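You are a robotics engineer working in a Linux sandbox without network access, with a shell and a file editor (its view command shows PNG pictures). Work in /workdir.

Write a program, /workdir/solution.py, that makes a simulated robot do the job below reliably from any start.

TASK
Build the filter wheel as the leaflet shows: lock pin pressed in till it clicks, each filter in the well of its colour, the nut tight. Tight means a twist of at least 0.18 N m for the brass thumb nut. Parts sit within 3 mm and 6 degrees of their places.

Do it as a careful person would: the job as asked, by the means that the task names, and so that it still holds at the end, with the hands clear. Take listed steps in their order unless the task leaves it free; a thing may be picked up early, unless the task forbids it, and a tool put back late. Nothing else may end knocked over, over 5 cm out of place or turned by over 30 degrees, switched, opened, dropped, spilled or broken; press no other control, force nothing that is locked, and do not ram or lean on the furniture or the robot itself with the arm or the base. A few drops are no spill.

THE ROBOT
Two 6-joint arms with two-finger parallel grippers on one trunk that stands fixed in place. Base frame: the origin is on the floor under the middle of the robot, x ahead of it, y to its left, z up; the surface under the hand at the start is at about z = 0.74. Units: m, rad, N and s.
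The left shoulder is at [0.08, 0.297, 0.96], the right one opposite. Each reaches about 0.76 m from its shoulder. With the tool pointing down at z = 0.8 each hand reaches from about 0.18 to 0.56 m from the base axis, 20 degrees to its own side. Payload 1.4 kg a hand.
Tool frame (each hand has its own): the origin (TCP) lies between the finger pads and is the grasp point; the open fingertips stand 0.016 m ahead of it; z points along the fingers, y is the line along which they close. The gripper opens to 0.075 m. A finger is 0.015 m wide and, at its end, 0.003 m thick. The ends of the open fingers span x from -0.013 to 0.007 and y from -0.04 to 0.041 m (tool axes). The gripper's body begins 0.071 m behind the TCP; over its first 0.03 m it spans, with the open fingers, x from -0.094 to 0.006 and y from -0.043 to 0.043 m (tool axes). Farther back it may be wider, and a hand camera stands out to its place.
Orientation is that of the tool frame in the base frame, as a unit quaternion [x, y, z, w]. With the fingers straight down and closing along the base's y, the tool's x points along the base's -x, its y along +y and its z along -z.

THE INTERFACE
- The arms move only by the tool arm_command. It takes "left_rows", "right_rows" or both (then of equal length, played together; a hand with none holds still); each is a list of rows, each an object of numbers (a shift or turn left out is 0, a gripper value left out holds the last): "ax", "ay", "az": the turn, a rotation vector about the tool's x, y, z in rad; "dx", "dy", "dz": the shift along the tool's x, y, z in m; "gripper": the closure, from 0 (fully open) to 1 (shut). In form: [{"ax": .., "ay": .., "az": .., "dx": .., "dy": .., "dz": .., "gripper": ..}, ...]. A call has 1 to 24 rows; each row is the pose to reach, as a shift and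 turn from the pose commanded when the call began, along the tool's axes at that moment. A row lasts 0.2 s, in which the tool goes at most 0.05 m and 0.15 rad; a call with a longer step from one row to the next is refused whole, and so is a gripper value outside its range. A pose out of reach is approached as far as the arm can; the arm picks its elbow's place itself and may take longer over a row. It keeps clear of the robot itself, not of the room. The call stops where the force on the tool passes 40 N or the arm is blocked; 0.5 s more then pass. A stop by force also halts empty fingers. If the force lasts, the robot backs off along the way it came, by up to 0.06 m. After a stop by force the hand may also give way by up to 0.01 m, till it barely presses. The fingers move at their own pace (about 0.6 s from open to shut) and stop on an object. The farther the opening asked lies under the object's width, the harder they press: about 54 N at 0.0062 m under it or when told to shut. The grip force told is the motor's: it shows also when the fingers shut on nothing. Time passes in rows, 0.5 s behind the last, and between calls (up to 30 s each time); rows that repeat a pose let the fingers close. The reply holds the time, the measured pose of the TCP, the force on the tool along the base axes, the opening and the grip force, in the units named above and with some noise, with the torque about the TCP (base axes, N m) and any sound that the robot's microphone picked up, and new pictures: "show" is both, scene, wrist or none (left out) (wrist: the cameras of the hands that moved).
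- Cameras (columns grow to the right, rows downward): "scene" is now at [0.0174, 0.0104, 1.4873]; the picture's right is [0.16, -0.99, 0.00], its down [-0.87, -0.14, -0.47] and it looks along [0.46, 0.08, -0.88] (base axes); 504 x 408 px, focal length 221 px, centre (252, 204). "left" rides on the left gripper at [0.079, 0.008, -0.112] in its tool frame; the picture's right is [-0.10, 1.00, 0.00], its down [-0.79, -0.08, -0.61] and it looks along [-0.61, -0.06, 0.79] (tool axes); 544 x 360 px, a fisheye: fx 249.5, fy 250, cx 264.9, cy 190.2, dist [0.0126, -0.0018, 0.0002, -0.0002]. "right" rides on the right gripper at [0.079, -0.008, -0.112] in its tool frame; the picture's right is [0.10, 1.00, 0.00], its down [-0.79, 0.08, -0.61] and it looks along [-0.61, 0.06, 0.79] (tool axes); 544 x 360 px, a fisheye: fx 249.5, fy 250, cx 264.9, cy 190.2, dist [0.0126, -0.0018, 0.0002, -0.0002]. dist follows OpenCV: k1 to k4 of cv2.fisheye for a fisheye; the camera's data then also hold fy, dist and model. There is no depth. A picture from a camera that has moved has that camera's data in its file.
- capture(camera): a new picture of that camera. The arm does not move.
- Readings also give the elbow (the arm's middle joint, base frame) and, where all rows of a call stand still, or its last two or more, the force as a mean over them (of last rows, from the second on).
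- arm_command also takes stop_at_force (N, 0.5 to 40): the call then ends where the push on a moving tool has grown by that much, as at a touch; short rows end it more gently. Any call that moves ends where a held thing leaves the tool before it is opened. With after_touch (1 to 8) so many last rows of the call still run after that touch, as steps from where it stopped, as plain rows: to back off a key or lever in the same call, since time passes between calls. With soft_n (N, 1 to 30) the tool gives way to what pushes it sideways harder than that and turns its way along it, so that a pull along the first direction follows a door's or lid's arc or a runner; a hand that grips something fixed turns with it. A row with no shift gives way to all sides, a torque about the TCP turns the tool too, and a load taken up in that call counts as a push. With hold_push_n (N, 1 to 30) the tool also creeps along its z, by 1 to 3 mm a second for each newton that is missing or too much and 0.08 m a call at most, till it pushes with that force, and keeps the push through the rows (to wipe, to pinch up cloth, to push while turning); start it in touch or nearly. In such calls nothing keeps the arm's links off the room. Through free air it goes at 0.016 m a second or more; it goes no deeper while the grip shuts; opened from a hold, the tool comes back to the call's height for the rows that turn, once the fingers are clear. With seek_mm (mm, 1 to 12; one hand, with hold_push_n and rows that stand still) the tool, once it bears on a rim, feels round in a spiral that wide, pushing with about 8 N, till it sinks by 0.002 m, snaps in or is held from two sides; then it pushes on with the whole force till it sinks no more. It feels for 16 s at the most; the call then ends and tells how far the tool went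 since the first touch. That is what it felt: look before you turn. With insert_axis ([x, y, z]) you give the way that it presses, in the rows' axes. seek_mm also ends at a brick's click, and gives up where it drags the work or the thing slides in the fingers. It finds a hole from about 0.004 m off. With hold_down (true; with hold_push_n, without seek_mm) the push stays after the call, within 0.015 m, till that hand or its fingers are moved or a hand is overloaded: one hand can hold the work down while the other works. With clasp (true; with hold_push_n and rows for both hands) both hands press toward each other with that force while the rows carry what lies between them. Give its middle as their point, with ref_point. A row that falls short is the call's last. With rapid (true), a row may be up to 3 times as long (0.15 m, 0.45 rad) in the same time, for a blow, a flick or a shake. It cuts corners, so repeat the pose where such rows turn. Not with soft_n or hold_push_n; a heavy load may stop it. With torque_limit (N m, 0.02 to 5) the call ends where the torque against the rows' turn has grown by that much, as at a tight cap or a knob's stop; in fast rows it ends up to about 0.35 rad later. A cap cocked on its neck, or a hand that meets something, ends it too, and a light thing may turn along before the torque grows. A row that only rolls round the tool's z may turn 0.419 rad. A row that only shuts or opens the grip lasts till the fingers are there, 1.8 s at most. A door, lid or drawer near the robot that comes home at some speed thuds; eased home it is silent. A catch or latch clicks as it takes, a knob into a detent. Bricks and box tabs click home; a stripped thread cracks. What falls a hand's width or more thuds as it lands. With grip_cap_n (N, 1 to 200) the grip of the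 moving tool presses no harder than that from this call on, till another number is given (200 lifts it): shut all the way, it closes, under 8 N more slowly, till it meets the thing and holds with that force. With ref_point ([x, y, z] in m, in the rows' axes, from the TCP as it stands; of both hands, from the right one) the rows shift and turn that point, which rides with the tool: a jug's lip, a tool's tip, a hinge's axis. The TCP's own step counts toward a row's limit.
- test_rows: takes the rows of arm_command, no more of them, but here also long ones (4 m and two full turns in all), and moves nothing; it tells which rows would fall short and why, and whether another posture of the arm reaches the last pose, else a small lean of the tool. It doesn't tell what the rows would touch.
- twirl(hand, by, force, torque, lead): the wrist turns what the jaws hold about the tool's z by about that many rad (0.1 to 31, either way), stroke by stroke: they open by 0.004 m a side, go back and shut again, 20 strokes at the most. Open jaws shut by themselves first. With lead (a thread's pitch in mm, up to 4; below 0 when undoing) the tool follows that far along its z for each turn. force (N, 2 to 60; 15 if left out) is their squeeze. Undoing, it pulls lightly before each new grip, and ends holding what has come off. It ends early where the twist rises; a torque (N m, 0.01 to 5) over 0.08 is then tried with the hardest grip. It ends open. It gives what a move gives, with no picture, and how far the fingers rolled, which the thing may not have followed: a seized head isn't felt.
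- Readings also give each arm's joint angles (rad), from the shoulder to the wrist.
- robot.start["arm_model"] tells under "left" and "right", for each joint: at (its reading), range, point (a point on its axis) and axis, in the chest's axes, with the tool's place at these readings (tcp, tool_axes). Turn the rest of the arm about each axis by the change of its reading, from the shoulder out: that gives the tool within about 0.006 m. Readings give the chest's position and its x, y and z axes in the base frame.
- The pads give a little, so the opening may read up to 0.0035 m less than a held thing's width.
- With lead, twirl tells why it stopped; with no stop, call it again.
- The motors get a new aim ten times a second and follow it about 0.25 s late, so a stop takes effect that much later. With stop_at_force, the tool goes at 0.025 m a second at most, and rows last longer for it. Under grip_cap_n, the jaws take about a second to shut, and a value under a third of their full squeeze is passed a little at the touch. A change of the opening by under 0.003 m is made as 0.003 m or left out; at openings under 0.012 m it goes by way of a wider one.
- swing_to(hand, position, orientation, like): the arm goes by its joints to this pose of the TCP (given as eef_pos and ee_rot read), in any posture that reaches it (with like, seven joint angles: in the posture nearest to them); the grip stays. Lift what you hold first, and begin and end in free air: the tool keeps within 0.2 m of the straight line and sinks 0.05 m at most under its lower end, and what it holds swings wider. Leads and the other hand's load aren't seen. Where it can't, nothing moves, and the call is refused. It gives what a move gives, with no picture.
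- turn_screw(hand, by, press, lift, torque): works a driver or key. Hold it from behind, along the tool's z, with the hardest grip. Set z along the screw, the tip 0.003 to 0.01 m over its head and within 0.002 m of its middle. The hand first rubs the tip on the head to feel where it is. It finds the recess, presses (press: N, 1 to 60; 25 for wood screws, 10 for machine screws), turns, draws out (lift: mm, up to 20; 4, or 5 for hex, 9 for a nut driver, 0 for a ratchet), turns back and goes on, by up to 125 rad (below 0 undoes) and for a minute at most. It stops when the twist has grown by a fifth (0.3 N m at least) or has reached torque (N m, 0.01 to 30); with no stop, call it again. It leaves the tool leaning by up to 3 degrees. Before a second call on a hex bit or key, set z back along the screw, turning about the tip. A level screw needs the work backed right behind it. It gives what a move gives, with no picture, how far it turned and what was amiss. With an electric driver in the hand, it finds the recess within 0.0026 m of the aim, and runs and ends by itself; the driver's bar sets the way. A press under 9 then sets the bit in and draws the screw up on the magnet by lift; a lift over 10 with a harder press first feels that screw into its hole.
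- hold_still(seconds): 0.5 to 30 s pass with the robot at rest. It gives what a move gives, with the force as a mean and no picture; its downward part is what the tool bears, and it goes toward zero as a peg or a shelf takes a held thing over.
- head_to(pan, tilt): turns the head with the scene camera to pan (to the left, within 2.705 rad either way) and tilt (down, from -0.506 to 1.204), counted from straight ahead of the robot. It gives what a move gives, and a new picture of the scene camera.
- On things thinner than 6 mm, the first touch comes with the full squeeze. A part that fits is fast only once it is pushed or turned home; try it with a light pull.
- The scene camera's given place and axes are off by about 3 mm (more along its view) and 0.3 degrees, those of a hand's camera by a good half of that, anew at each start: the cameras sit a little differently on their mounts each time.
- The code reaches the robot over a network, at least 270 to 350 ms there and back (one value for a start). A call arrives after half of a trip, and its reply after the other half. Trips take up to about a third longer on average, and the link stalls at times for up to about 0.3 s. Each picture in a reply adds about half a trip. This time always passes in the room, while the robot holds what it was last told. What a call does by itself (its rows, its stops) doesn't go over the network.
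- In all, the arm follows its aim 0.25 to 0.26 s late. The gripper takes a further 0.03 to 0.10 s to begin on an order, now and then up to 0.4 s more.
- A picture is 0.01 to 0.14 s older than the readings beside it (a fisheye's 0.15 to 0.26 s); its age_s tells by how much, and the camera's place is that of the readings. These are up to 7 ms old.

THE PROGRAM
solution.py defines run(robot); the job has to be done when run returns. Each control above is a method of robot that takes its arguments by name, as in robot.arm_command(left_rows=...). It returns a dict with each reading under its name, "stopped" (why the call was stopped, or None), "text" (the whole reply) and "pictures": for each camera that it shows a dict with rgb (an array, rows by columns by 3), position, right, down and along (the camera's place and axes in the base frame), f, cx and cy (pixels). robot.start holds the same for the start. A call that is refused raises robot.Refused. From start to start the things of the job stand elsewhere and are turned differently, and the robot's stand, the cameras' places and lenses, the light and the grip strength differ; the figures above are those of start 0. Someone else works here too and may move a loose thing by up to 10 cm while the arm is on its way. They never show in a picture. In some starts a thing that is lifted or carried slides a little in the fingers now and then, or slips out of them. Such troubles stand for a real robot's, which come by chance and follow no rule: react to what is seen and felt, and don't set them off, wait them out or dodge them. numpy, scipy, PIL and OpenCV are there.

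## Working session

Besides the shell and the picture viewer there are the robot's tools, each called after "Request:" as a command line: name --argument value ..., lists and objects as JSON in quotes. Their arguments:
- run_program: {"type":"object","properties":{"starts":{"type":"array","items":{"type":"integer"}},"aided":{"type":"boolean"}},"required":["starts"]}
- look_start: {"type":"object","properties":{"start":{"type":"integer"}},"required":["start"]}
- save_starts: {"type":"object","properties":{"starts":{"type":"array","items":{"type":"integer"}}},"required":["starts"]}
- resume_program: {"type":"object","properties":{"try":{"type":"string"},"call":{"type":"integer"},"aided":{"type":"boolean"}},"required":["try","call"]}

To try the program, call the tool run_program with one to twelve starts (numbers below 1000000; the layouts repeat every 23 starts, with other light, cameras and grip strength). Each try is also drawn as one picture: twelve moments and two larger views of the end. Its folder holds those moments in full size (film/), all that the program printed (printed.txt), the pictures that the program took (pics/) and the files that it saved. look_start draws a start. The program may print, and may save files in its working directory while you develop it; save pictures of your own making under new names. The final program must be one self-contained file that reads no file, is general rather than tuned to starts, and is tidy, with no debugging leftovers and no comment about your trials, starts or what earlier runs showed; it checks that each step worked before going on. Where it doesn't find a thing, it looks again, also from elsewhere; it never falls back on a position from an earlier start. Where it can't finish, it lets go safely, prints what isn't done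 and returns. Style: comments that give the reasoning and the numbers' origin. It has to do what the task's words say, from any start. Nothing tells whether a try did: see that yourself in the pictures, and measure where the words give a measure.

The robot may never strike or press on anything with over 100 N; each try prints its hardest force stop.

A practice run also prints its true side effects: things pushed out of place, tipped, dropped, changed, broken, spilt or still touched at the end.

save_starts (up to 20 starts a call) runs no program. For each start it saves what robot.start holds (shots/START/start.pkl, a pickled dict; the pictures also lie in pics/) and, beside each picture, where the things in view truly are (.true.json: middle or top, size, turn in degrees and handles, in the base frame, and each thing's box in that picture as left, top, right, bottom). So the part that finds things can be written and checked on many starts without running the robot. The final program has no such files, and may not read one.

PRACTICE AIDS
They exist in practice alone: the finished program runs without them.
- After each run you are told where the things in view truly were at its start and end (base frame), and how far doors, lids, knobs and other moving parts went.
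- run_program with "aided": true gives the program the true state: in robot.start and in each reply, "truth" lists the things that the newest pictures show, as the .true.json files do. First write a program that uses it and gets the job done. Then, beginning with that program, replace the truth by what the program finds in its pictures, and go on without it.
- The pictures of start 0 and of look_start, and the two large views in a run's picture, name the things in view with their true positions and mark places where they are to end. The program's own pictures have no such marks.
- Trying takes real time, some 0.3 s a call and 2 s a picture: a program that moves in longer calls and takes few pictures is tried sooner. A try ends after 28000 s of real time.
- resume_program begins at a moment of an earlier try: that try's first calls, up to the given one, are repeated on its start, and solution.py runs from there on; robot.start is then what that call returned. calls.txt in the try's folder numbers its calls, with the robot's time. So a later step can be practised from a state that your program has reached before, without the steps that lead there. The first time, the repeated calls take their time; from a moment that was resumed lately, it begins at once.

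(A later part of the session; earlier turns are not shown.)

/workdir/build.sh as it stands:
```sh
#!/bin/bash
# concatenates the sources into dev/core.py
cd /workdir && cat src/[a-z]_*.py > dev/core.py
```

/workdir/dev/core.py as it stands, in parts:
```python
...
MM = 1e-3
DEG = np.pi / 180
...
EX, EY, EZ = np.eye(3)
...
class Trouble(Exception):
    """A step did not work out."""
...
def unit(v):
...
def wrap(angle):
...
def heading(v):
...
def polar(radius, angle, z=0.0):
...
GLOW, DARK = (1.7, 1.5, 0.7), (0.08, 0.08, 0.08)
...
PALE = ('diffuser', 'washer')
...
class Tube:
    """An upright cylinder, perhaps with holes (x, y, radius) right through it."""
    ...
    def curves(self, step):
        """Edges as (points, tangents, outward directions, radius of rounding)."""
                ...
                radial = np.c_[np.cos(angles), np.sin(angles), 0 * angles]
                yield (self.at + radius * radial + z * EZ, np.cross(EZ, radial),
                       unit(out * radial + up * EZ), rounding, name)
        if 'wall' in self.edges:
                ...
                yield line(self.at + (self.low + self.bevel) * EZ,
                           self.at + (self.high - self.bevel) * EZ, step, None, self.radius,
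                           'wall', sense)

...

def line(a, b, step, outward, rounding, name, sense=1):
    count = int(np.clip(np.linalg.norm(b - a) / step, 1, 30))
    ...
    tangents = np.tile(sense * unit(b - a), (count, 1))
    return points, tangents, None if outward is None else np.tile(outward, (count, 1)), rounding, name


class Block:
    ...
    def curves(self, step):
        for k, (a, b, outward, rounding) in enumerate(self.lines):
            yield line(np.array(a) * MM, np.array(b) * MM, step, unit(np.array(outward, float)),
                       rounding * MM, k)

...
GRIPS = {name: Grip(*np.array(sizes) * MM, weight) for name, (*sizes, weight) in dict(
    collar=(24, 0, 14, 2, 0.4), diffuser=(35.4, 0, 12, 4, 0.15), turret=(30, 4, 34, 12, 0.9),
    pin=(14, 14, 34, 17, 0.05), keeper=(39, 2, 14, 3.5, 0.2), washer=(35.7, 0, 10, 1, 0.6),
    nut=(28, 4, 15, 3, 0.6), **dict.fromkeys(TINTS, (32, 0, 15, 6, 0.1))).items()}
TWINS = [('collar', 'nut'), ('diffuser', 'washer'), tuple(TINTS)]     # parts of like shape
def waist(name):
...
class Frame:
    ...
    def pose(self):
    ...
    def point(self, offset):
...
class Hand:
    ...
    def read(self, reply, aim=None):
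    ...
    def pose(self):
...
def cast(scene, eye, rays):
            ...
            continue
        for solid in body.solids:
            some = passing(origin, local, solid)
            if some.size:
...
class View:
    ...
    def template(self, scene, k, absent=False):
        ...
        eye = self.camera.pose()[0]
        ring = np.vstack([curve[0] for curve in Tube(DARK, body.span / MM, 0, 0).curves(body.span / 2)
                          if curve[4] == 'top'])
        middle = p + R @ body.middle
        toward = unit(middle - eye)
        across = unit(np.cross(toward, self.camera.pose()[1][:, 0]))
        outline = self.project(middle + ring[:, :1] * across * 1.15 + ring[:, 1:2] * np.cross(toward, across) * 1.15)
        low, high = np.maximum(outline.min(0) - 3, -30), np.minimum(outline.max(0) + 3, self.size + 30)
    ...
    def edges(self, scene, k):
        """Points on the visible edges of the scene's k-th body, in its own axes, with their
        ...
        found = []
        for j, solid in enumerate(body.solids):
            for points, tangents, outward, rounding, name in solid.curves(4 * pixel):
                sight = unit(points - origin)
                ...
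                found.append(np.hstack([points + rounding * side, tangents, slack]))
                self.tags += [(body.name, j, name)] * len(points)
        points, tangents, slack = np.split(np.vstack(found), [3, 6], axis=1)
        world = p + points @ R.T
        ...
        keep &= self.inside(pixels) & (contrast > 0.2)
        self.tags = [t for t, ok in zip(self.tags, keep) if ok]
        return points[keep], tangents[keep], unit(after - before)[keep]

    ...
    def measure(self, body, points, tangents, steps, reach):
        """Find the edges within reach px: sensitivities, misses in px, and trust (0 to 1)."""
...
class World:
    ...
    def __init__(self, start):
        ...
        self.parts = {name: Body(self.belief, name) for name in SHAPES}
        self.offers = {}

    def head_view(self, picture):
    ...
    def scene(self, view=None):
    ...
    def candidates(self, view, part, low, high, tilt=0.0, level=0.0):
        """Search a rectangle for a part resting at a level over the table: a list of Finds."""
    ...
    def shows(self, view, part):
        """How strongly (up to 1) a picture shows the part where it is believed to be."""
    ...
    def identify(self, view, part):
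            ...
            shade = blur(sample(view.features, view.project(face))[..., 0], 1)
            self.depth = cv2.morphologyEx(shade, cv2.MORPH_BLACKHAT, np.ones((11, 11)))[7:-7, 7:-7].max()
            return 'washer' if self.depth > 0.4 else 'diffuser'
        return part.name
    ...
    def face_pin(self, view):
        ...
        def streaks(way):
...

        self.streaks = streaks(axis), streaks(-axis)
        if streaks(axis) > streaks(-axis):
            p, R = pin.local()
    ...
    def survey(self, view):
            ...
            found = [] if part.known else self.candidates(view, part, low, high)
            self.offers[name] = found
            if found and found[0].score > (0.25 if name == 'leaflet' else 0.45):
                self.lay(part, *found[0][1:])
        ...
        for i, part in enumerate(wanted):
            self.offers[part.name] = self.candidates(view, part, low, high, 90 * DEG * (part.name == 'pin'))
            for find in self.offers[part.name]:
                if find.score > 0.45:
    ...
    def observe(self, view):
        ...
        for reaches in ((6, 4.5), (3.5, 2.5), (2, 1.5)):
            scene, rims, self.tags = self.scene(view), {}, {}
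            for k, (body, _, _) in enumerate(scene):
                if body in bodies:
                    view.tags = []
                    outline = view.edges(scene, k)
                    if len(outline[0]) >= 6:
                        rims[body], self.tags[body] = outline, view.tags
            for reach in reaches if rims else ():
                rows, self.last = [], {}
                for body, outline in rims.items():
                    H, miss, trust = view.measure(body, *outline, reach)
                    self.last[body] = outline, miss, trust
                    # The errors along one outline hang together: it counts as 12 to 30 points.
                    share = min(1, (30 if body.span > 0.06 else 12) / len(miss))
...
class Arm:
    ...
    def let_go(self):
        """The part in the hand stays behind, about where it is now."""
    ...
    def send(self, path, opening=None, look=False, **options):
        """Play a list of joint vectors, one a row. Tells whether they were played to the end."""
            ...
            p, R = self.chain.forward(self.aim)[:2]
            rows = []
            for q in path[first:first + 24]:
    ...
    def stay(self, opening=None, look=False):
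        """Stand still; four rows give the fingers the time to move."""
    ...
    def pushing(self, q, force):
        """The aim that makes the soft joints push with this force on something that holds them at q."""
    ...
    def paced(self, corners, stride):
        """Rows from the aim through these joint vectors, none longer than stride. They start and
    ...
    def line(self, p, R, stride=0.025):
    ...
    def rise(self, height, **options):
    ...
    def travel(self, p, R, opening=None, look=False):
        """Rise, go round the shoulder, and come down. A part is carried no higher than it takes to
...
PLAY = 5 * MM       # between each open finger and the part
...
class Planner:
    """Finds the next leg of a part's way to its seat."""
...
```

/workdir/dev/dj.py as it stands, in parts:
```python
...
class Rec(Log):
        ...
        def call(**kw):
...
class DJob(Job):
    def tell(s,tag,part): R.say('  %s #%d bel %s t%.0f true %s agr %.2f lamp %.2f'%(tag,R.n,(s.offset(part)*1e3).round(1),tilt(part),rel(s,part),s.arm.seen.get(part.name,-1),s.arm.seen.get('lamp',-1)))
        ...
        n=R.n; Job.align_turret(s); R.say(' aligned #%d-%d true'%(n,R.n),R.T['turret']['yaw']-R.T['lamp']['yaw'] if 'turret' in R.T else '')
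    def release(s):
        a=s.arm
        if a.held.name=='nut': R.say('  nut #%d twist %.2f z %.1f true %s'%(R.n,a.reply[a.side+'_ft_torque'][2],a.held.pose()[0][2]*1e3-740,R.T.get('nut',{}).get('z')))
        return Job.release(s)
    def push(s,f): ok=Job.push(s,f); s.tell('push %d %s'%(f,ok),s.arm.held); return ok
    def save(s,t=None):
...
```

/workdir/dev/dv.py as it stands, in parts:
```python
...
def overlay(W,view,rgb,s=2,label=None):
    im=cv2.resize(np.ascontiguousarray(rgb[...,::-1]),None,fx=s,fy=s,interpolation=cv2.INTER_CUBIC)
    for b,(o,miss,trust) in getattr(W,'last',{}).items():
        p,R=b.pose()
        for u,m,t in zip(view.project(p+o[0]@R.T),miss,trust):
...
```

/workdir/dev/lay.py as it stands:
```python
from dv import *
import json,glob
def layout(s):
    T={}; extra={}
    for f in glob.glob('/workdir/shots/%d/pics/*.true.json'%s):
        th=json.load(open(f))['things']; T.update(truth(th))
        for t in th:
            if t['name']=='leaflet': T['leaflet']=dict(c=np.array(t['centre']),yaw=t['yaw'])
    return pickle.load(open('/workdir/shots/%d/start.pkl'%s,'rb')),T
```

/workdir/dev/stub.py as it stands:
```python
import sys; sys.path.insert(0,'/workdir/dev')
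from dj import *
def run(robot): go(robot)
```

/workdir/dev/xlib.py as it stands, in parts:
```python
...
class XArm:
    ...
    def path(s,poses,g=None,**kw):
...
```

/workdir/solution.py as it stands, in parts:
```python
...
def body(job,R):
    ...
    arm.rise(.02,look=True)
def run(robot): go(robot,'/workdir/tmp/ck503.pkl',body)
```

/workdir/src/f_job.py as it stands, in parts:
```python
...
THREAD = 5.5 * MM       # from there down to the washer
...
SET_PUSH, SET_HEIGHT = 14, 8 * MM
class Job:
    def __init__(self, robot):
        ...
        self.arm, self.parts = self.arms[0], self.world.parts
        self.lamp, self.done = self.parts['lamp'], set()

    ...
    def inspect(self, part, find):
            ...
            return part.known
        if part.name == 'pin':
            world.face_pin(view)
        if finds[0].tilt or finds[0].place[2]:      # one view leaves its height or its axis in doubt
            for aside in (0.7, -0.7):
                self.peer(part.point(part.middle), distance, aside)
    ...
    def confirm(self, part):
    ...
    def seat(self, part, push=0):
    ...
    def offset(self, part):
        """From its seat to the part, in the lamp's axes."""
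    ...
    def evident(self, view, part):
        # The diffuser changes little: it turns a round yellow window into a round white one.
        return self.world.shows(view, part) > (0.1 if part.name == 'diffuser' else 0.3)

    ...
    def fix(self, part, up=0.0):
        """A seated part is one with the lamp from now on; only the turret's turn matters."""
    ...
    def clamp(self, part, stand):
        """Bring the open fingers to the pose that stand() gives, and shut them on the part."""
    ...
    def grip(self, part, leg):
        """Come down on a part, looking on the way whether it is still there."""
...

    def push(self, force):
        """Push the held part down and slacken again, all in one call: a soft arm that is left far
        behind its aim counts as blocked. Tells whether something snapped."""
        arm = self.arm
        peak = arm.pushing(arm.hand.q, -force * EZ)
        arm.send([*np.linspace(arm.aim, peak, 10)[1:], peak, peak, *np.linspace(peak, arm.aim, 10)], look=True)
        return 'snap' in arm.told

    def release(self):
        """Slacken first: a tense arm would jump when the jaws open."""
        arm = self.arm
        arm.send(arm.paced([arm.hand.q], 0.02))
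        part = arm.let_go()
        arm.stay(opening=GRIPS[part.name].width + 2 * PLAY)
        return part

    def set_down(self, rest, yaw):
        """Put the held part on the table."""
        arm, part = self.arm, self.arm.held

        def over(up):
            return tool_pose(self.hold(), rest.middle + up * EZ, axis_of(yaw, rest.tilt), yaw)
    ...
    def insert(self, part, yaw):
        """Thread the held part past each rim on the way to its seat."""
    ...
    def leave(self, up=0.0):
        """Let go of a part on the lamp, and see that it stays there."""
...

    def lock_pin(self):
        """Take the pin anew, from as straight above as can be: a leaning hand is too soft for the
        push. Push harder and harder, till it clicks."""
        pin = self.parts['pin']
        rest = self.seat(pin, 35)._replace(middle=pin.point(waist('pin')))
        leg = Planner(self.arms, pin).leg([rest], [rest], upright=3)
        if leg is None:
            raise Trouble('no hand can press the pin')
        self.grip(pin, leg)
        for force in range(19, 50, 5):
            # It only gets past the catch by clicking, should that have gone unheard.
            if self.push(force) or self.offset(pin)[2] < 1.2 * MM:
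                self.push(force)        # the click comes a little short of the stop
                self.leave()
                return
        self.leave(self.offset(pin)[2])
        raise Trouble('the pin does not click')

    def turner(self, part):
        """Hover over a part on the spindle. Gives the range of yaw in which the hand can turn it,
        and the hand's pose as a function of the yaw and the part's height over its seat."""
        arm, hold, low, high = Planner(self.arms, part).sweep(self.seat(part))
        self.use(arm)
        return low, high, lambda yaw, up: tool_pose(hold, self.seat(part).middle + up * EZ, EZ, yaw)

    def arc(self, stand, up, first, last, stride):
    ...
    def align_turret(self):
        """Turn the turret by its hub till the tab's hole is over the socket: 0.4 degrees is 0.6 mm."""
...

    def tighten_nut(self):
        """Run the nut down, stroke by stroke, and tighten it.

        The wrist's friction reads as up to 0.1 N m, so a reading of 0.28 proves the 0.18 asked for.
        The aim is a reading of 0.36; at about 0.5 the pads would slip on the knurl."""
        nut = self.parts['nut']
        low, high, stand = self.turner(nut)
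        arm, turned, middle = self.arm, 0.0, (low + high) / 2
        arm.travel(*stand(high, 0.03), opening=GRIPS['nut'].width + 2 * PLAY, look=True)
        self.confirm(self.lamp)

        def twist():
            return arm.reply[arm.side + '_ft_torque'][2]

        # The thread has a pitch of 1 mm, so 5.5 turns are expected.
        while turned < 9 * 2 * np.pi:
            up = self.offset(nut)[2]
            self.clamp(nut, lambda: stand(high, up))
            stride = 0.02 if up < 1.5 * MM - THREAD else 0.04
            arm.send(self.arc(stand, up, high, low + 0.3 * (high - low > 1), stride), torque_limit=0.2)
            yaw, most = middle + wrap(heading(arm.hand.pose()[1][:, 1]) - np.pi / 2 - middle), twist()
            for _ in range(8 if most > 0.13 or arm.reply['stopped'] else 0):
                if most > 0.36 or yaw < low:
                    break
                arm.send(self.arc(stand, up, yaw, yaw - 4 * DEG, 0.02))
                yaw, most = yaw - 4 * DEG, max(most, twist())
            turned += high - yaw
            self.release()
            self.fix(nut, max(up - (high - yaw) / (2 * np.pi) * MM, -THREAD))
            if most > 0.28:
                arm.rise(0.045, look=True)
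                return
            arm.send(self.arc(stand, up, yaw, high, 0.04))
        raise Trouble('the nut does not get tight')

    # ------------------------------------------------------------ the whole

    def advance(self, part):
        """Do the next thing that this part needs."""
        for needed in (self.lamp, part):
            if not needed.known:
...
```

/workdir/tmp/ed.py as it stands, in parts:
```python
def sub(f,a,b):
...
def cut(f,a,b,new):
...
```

```bash
cd /workdir; cp dev/stub.py solution.py; python - <<'E'
import sys; sys.path.insert(0,'/workdir/tmp')
from ed import *
# debug leftovers
sub('c_vision',"                self.tags += [(body.name, j, name)] * len(points)\n","")
sub('c_vision',"        self.tags = [t for t, ok in zip(self.tags, keep) if ok]\n","")
sub('c_vision',"        for j, solid in enumerate(body.solids):\n            for points, tangents, outward, rounding, name in","        for solid in body.solids:\n            for points, tangents, outward, rounding in")
sub('c_vision',"        self.offers = {}\n","")
sub('c_vision',"            self.offers[name] = found\n","")
sub('c_vision',"""            self.offers[part.name] = self.candidates(view, part, low, high, 90 * DEG * (part.name == 'pin'))
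            for find in self.offers[part.name]:""","""            for find in self.candidates(view, part, low, high, 90 * DEG * (part.name == 'pin')):""")
sub('c_vision',"""            self.depth = cv2.morphologyEx(shade, cv2.MORPH_BLACKHAT, np.ones((11, 11)))[7:-7, 7:-7].max()
            return 'washer' if self.depth > 0.4""","""            pit = cv2.morphologyEx(shade, cv2.MORPH_BLACKHAT, np.ones((11, 11)))[7:-7, 7:-7].max()
            return 'washer' if pit > 0.4""")
sub('c_vision',"        self.streaks = streaks(axis), streaks(-axis)\n","")
sub('c_vision',"scene, rims, self.tags = self.scene(view), {}, {}","scene, rims = self.scene(view), {}")
sub('c_vision',"                    view.tags = []\n","")
sub('c_vision',"rims[body], self.tags[body] = outline, view.tags","rims[body] = outline")
sub('c_vision',"rows, self.last = [], {}","rows = []")
sub('c_vision',"                    self.last[body] = outline, miss, trust\n","")
sub('c_vision',"""        ring = np.vstack([curve[0] for curve in Tube(DARK, body.span / MM, 0, 0).curves(body.span / 2)
                          if curve[4] == 'top'])
""","""        ring = np.array([polar(1.15 * body.span, angle * DEG) for angle in range(15, 360, 30)])
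""")
sub('c_vision',"ring[:, :1] * across * 1.15 + ring[:, 1:2] * np.cross(toward, across) * 1.15)","ring[:, :2] @ [across, np.cross(toward, across)])")
sub('b_shapes',"""                yield (self.at + radius * radial + z * EZ, np.cross(EZ, radial),
                       unit(out * radial + up * EZ), rounding, name)""","""                yield self.at + radius * radial + z * EZ, np.cross(EZ, radial), unit(out * radial + up * EZ), rounding""")
sub('b_shapes',"""self.at + (self.high - self.bevel) * EZ, step, None, self.radius,
                           'wall', sense)""","""self.at + (self.high - self.bevel) * EZ, step, None, self.radius, sense)""")
sub('b_shapes',"def line(a, b, step, outward, rounding, name, sense=1):","def line(a, b, step, outward, rounding, sense=1):")
sub('b_shapes',"(count, 1)), rounding, name\n","(count, 1)), rounding\n")
sub('b_shapes',"""        for k, (a, b, outward, rounding) in enumerate(self.lines):
            yield line(np.array(a) * MM, np.array(b) * MM, step, unit(np.array(outward, float)),
                       rounding * MM, k)""","""        for a, b, outward, rounding in self.lines:
            yield line(np.array(a) * MM, np.array(b) * MM, step, unit(np.array(outward, float)), rounding * MM)""")
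sub('b_shapes',"nut=(28, 4, 15, 3, 0.6)","nut=(28, 4, 15, 5, 0.6)")
# job
sub('f_job',"""        # The diffuser changes little: it turns a round yellow window into a round white one.
        return self.world.shows(view, part) > (0.1 if part.name == 'diffuser' else 0.3)""",
"""        # The diffuser only turns a yellow window white, and the nut hides most of the washer.
        return self.world.shows(view, part) > (0.1 if part.name in PALE else 0.3)""")
sub('f_job',"self.lamp, self.done = self.parts['lamp'], set()","self.lamp, self.done, self.clicked = self.parts['lamp'], set(), False")
cut('f_job',"    def push(self, force):","    def set_down",'''    def push(self, force):
        """Push the held part down and slacken again, all in one call: a soft arm that is left far
        behind its aim counts as blocked. The jolt of the pin's click may stop the call."""
        arm = self.arm
        peak = arm.pushing(arm.hand.q, -force * EZ)
        try:
            arm.send([*np.linspace(arm.aim, peak, 10)[1:], peak, peak, *np.linspace(peak, arm.aim, 10)], look=True)
        except Trouble:
            if 'snap' not in arm.told:
                raise
        self.clicked |= 'snap' in arm.told

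    def release(self, play=PLAY):
        """Slacken first: a tense arm would jump when the jaws open."""
        arm = self.arm
        arm.send(arm.paced([arm.hand.q], 0.02))
        part = arm.let_go()
        arm.stay(opening=GRIPS[part.name].width + 2 * play)
        return part

''')
cut('f_job',"    def lock_pin(self):","    def turner",'''    def lock_pin(self):
        """Take the pin anew, from as straight above as can be: a leaning hand is too soft for the
        push. Push harder and harder, till it clicks."""
        pin = self.parts['pin']
        # Before the catch the pin stands 5 mm high, and the pictures tell that to 2 mm.
        if self.offset(pin)[2] < (3 * MM if self.clicked else 0):
            return
        rest = self.seat(pin, 35)
        rest = rest._replace(middle=pin.point(waist('pin')), depth=rest.depth - 2 * MM)     # it may slide in the jaws
        leg = Planner(self.arms, pin).leg([rest], [rest], upright=3)
        if leg is None:
            raise Trouble('no hand can press the pin')
        self.grip(pin, leg)
        self.clicked = False
        for force in range(19, 50, 5):
            self.push(force)
            if self.clicked and self.arm.held:
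                self.push(SET_PUSH)     # the click comes a little short of the stop
                if self.offset(pin)[2] < 3 * MM:
                    return self.leave()
                break
        self.leave(self.offset(pin)[2])
        raise Trouble('the pin is not locked')

''')
cut('f_job',"    def tighten_nut(self):","    # ------------------------------------------------------------ the whole",'''    def tighten_nut(self):
        """Run the nut down, stroke by stroke, and tighten it.

        The wrist's friction reads as up to 0.1 N m, so a reading of 0.28 proves the 0.18 asked for.
        The aim is a reading of 0.36, well short of where the pads slip on the knurl. A finger
        that catches on something reads the same, so a second, fresh grip has to bear it out."""
        nut = self.parts['nut']
        low, high, stand = self.turner(nut)
        arm, turned, proofs = self.arm, 0.0, 0
        # The fingers open wide, to stay off the washer on their way back.
        arm.travel(*stand(high, 0.03), opening=GRIPS['nut'].width + 4 * PLAY, look=True)
        self.confirm(self.lamp)

        def twist():
            return arm.reply[arm.side + '_ft_torque'][2]

        # The thread has a pitch of 1 mm, so about 6 turns are expected.
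        while turned < 10 * 2 * np.pi:
            up = self.offset(nut)[2]
            self.clamp(nut, lambda: stand(high, up))
            if not proofs:
                stride = 0.02 if up < 1.5 * MM - THREAD else 0.04
                arm.send(self.arc(stand, up, high, low + 0.3 * (high - low > 1), stride), torque_limit=0.2)
            middle = (low + high) / 2
            yaw, most = middle + wrap(heading(arm.hand.pose()[1][:, 1]) - np.pi / 2 - middle), twist()
            for _ in range(14 if proofs or most > 0.13 or arm.reply['stopped'] else 0):
                if most > 0.36 or yaw < low:
                    break
                arm.send(self.arc(stand, up, yaw, yaw - 2.5 * DEG, 0.02))
                yaw, most = yaw - 2.5 * DEG, max(most, twist())
            turned, proofs = turned + max(high - yaw, 0.5), (proofs + 1) * (most > 0.28)
            self.release(2 * PLAY)
            self.fix(nut, max(up - (high - yaw) / (2 * np.pi) * MM, -THREAD))
            if proofs == 2:
                arm.rise(0.045, look=True)
                return
            arm.send(self.arc(stand, up, yaw, high, 0.04))
        raise Trouble('the nut does not get tight')

''')
sub('f_job',"""            if part.name == 'pin':
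                self.align_turret()
""","""            if part.name == 'pin':
                self.clicked = False
                self.align_turret()
""")
s=open('dev/dv.py').read()
a=s.index("    for b,(o,miss,trust) in getattr"); b=s.index("        p,R=b.pose()")
s=s[:a]+"""    scene=W.scene(view)
    for k,(b,_,_) in enumerate(scene):
        if b.name in('floor','leaflet'): continue
        o=view.edges(scene,k)
        if len(o[0])<6: continue
        _,miss,trust=view.measure(b,*o,1.5)
"""+s[b:]
open('dev/dv.py','w').write(s)
s=open('dev/dj.py').read()
s=s.replace("def release(s):","def release(s,*p):").replace("return Job.release(s)","return Job.release(s,*p)").replace("def push(s,f): ok=Job.push(s,f); s.tell('push %d %s'%(f,ok),s.arm.held); return ok","def push(s,f): part=s.arm.held; Job.push(s,f); s.tell('push %d %s'%(f,s.clicked),part)")
open('dev/dj.py','w').write(s)
E
./build.sh; grep -n "push(" src/f_job.py; cat tmp/t5.py | head -40
```

```text
231:    def push(self, force):
304:                self.push(SET_PUSH)
311:            self.push(6)
396:            self.push(force)
398:                self.push(SET_PUSH)     # the click comes a little short of the stop
import sys; sys.path.insert(0,'/workdir/dev')
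from lay import *
for s in map(int,sys.argv[1:]):
    st,T=layout(s); W=World(st); arms=[Arm(None,W,k) for k in('left','right')]
    lay_truth(W,{k:v for k,v in T.items() if k!='leaflet'})
    edge=min(v['c'][0] for v in T.values())-.01; W.lay(W.parts["floor"],np.array([edge,0,0]),0)
    out=[]; t0=time.time(); lamp=W.parts['lamp']
    for n in SEATS:
        part=W.parts[n]; txt=''
        if n not in T: out.append(n+':?'); part.put(lamp,SEATS[n][0],np.eye(3),np.zeros(6)); part.known=True; continue
        goal=Rest(lamp.point(SEATS[n][0]+waist(n)),0,YAWS,waist(n)[2]-GRIPS[n].clear,14*(n=='pin'))
        ln=lambda r,y: np.arcsin(tool_pose(leg.hold,r.middle,axis_of(y,r.tilt),y)[1][:,2]@polar(1,y))/DEG
        for k in range(4):
            leg=Planner(arms,part).route(goal) or Planner(arms,part).route(goal,.0025)
            if leg is None:
                txt+='NONE'; sl=Planner(arms,part).slide(goal)
                if sl is None: break
                txt+="[slide %.0f]"%(np.arccos(-sl[1][2,2])/DEG); part.p=part.p+sl[2]; continue
            txt+='%s%.0f%s%s'%(leg.arm.side[0],ln(leg.start,leg.start_yaw)+1e-3,'' if leg.start.tilt==leg.end.tilt else '/%.0f'%ln(leg.end,leg.end_yaw),'(%.1f)'%leg.merit if leg.merit<1.5 else '')
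            if leg.end is goal: break
            txt+='>'; R=rot(leg.end_yaw*EZ)@rot(-leg.end.tilt*EY); part.put(None,leg.end.middle-R@waist(n),R,np.zeros(6))
        part.put(lamp,SEATS[n][0],np.eye(3),np.zeros(6))
        if n=='pin':
            g=goal._replace(push=35); leg=Planner(arms,part).leg([g],[g],3); txt+='+'+('NOPRESS' if leg is None else '%s%.0f'%(leg.arm.side[0],ln(g,leg.start_yaw)+1e-3))
        if n in('nut','turret'): a,h,lo,hi=Planner(arms,part).sweep(goal); txt+='~%s%.0f:%.0f'%(a.side[0],np.arccos(-h[1][2])/DEG,(hi-lo)/DEG)
        out.append(n[0]+':'+txt)
    print(s,'%.0fs'%(time.time()-t0),' '.join(out),flush=True)
```

```bash
cd /workdir; export OMP_NUM_THREADS=1; python - <<'E'
import sys; sys.path.insert(0,'/workdir/tmp')
from ed import *
sub('f_job',"""            if 'snap' not in arm.told:
                raise
        self.clicked |= 'snap' in arm.told
""","""            if not (arm.held and 'snap' in arm.told):
                raise
        finally:
            self.clicked |= 'snap' in arm.told
""")
sub('f_job',"if self.clicked and self.arm.held:","if self.clicked:")
E
./build.sh; (python tmp/t5.py 2 3 5 9 10 14 > tmp/o1.txt 2>&1 & python tmp/t5.py 18 19 20 21 22 4 > tmp/o2.txt 2>&1; wait); cat tmp/o1.txt tmp/o2.txt; python dev/rp.py 035_start4 0 8 9
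```

```text
2 22s c:l10 d:l0 t:l10~l0:240 p:l-30/60(1.3)+l0 p:r50 b:l30 g:l20 y:r30 o:l20 r:l20 k:r40 w:l40 n:r40~l10:230
3 24s c:l20 d:l0 t:l20~l30:150 p:l-37/53(1.4)+r30 p:r40 b:r50>l20 g:r44 y:l30 o:r30 r:r30 k:l30 w:NONE[slide 45]r50(1.4) n:r50~l30:130
5 28s c:l0 d:l0 t:l10~l0:240 p:l-30/60(1.1)+l0 p:l20 b:r40 g:r20 y:l20 o:r40(1.3) r:l0 k:r30 w:r40 n:r40~l0:240
9 28s c:l0 d:l0 t:l0~l0:240 p:l20>r-30/60(1.4)+l0 p:r40 b:r30 g:r-12 y:l20 o:r40 r:l40 k:l0 w:r30 n:l30~l0:240
10 18s c:l20 d:l0 t:l30~l30:140 p:l-37/53(1.3)+r0 p:l20 b:r44 g:l40 y:r40 o:r20 r:r30 k:r47 w:r40 n:l40~l30:120
14 25s c:l30 d:l20 t:l30~r30:130 p:l0>r50/-40+r0 p:l20 b:NONE[slide 40]l50(1.4) g:r40 y:r30 o:r40(1.3) r:r20 k:r30 w:r30 n:r30~r30:110
18 21s c:l0 d:l10 t:l0~l0:240 p:l44/-46+l0 p:r40 b:l0 g:r40 y:r47 o:l30 r:l40 k:l20 w:l20 n:r47~l0:240
19 30s c:l10 d:l0 t:l10~l10:230 p:l0>l44/-46(1.5)+l0 p:l20 b:l40 g:l20 y:l40 o:r40 r:r40 k:l20 w:r50 n:l20~l10:230
20 22s c:l0 d:l0 t:l20~l0:240 p:l44/-46(1.5)+l0 p:l30 b:r50 g:r44 y:r40 o:l30 r:r30 k:l10 w:l40 n:l10~l10:230
21 23s c:l0 d:l20 t:l10~l0:240 p:l-12(1.4)>l44/-46(1.4)+l0 p:l40 b:l40 g:r44 y:r50 o:r50(1.4) r:l30 k:l20 w:r44 n:r44~l10:230
22 21s c:l10 d:l0 t:l10~l0:240 p:l-30/60(1.4)+l0 p:r40 b:r30 g:r0 y:r20 o:r30 r:l40 k:l10 w:l0 n:r50~l10:230
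4 23s c:l20 d:l0 t:l30~l30:130 p:l0>l-30/60(1.4)+r-12 p:r40 b:l30 g:r44 y:r40 o:r30 r:r30 k:l30 w:r47 n:r40~l30:110
9 {'col': '0.77 [-3.8 -0.8 -0.5]', 'dif': '0.85 [-3.7  0.  -0.6]', 'pin': '0.89 [-4.3 -0.5 -0.5]', 'hol': '0.92 [-4.2 -0.6 -0.5]'}
```

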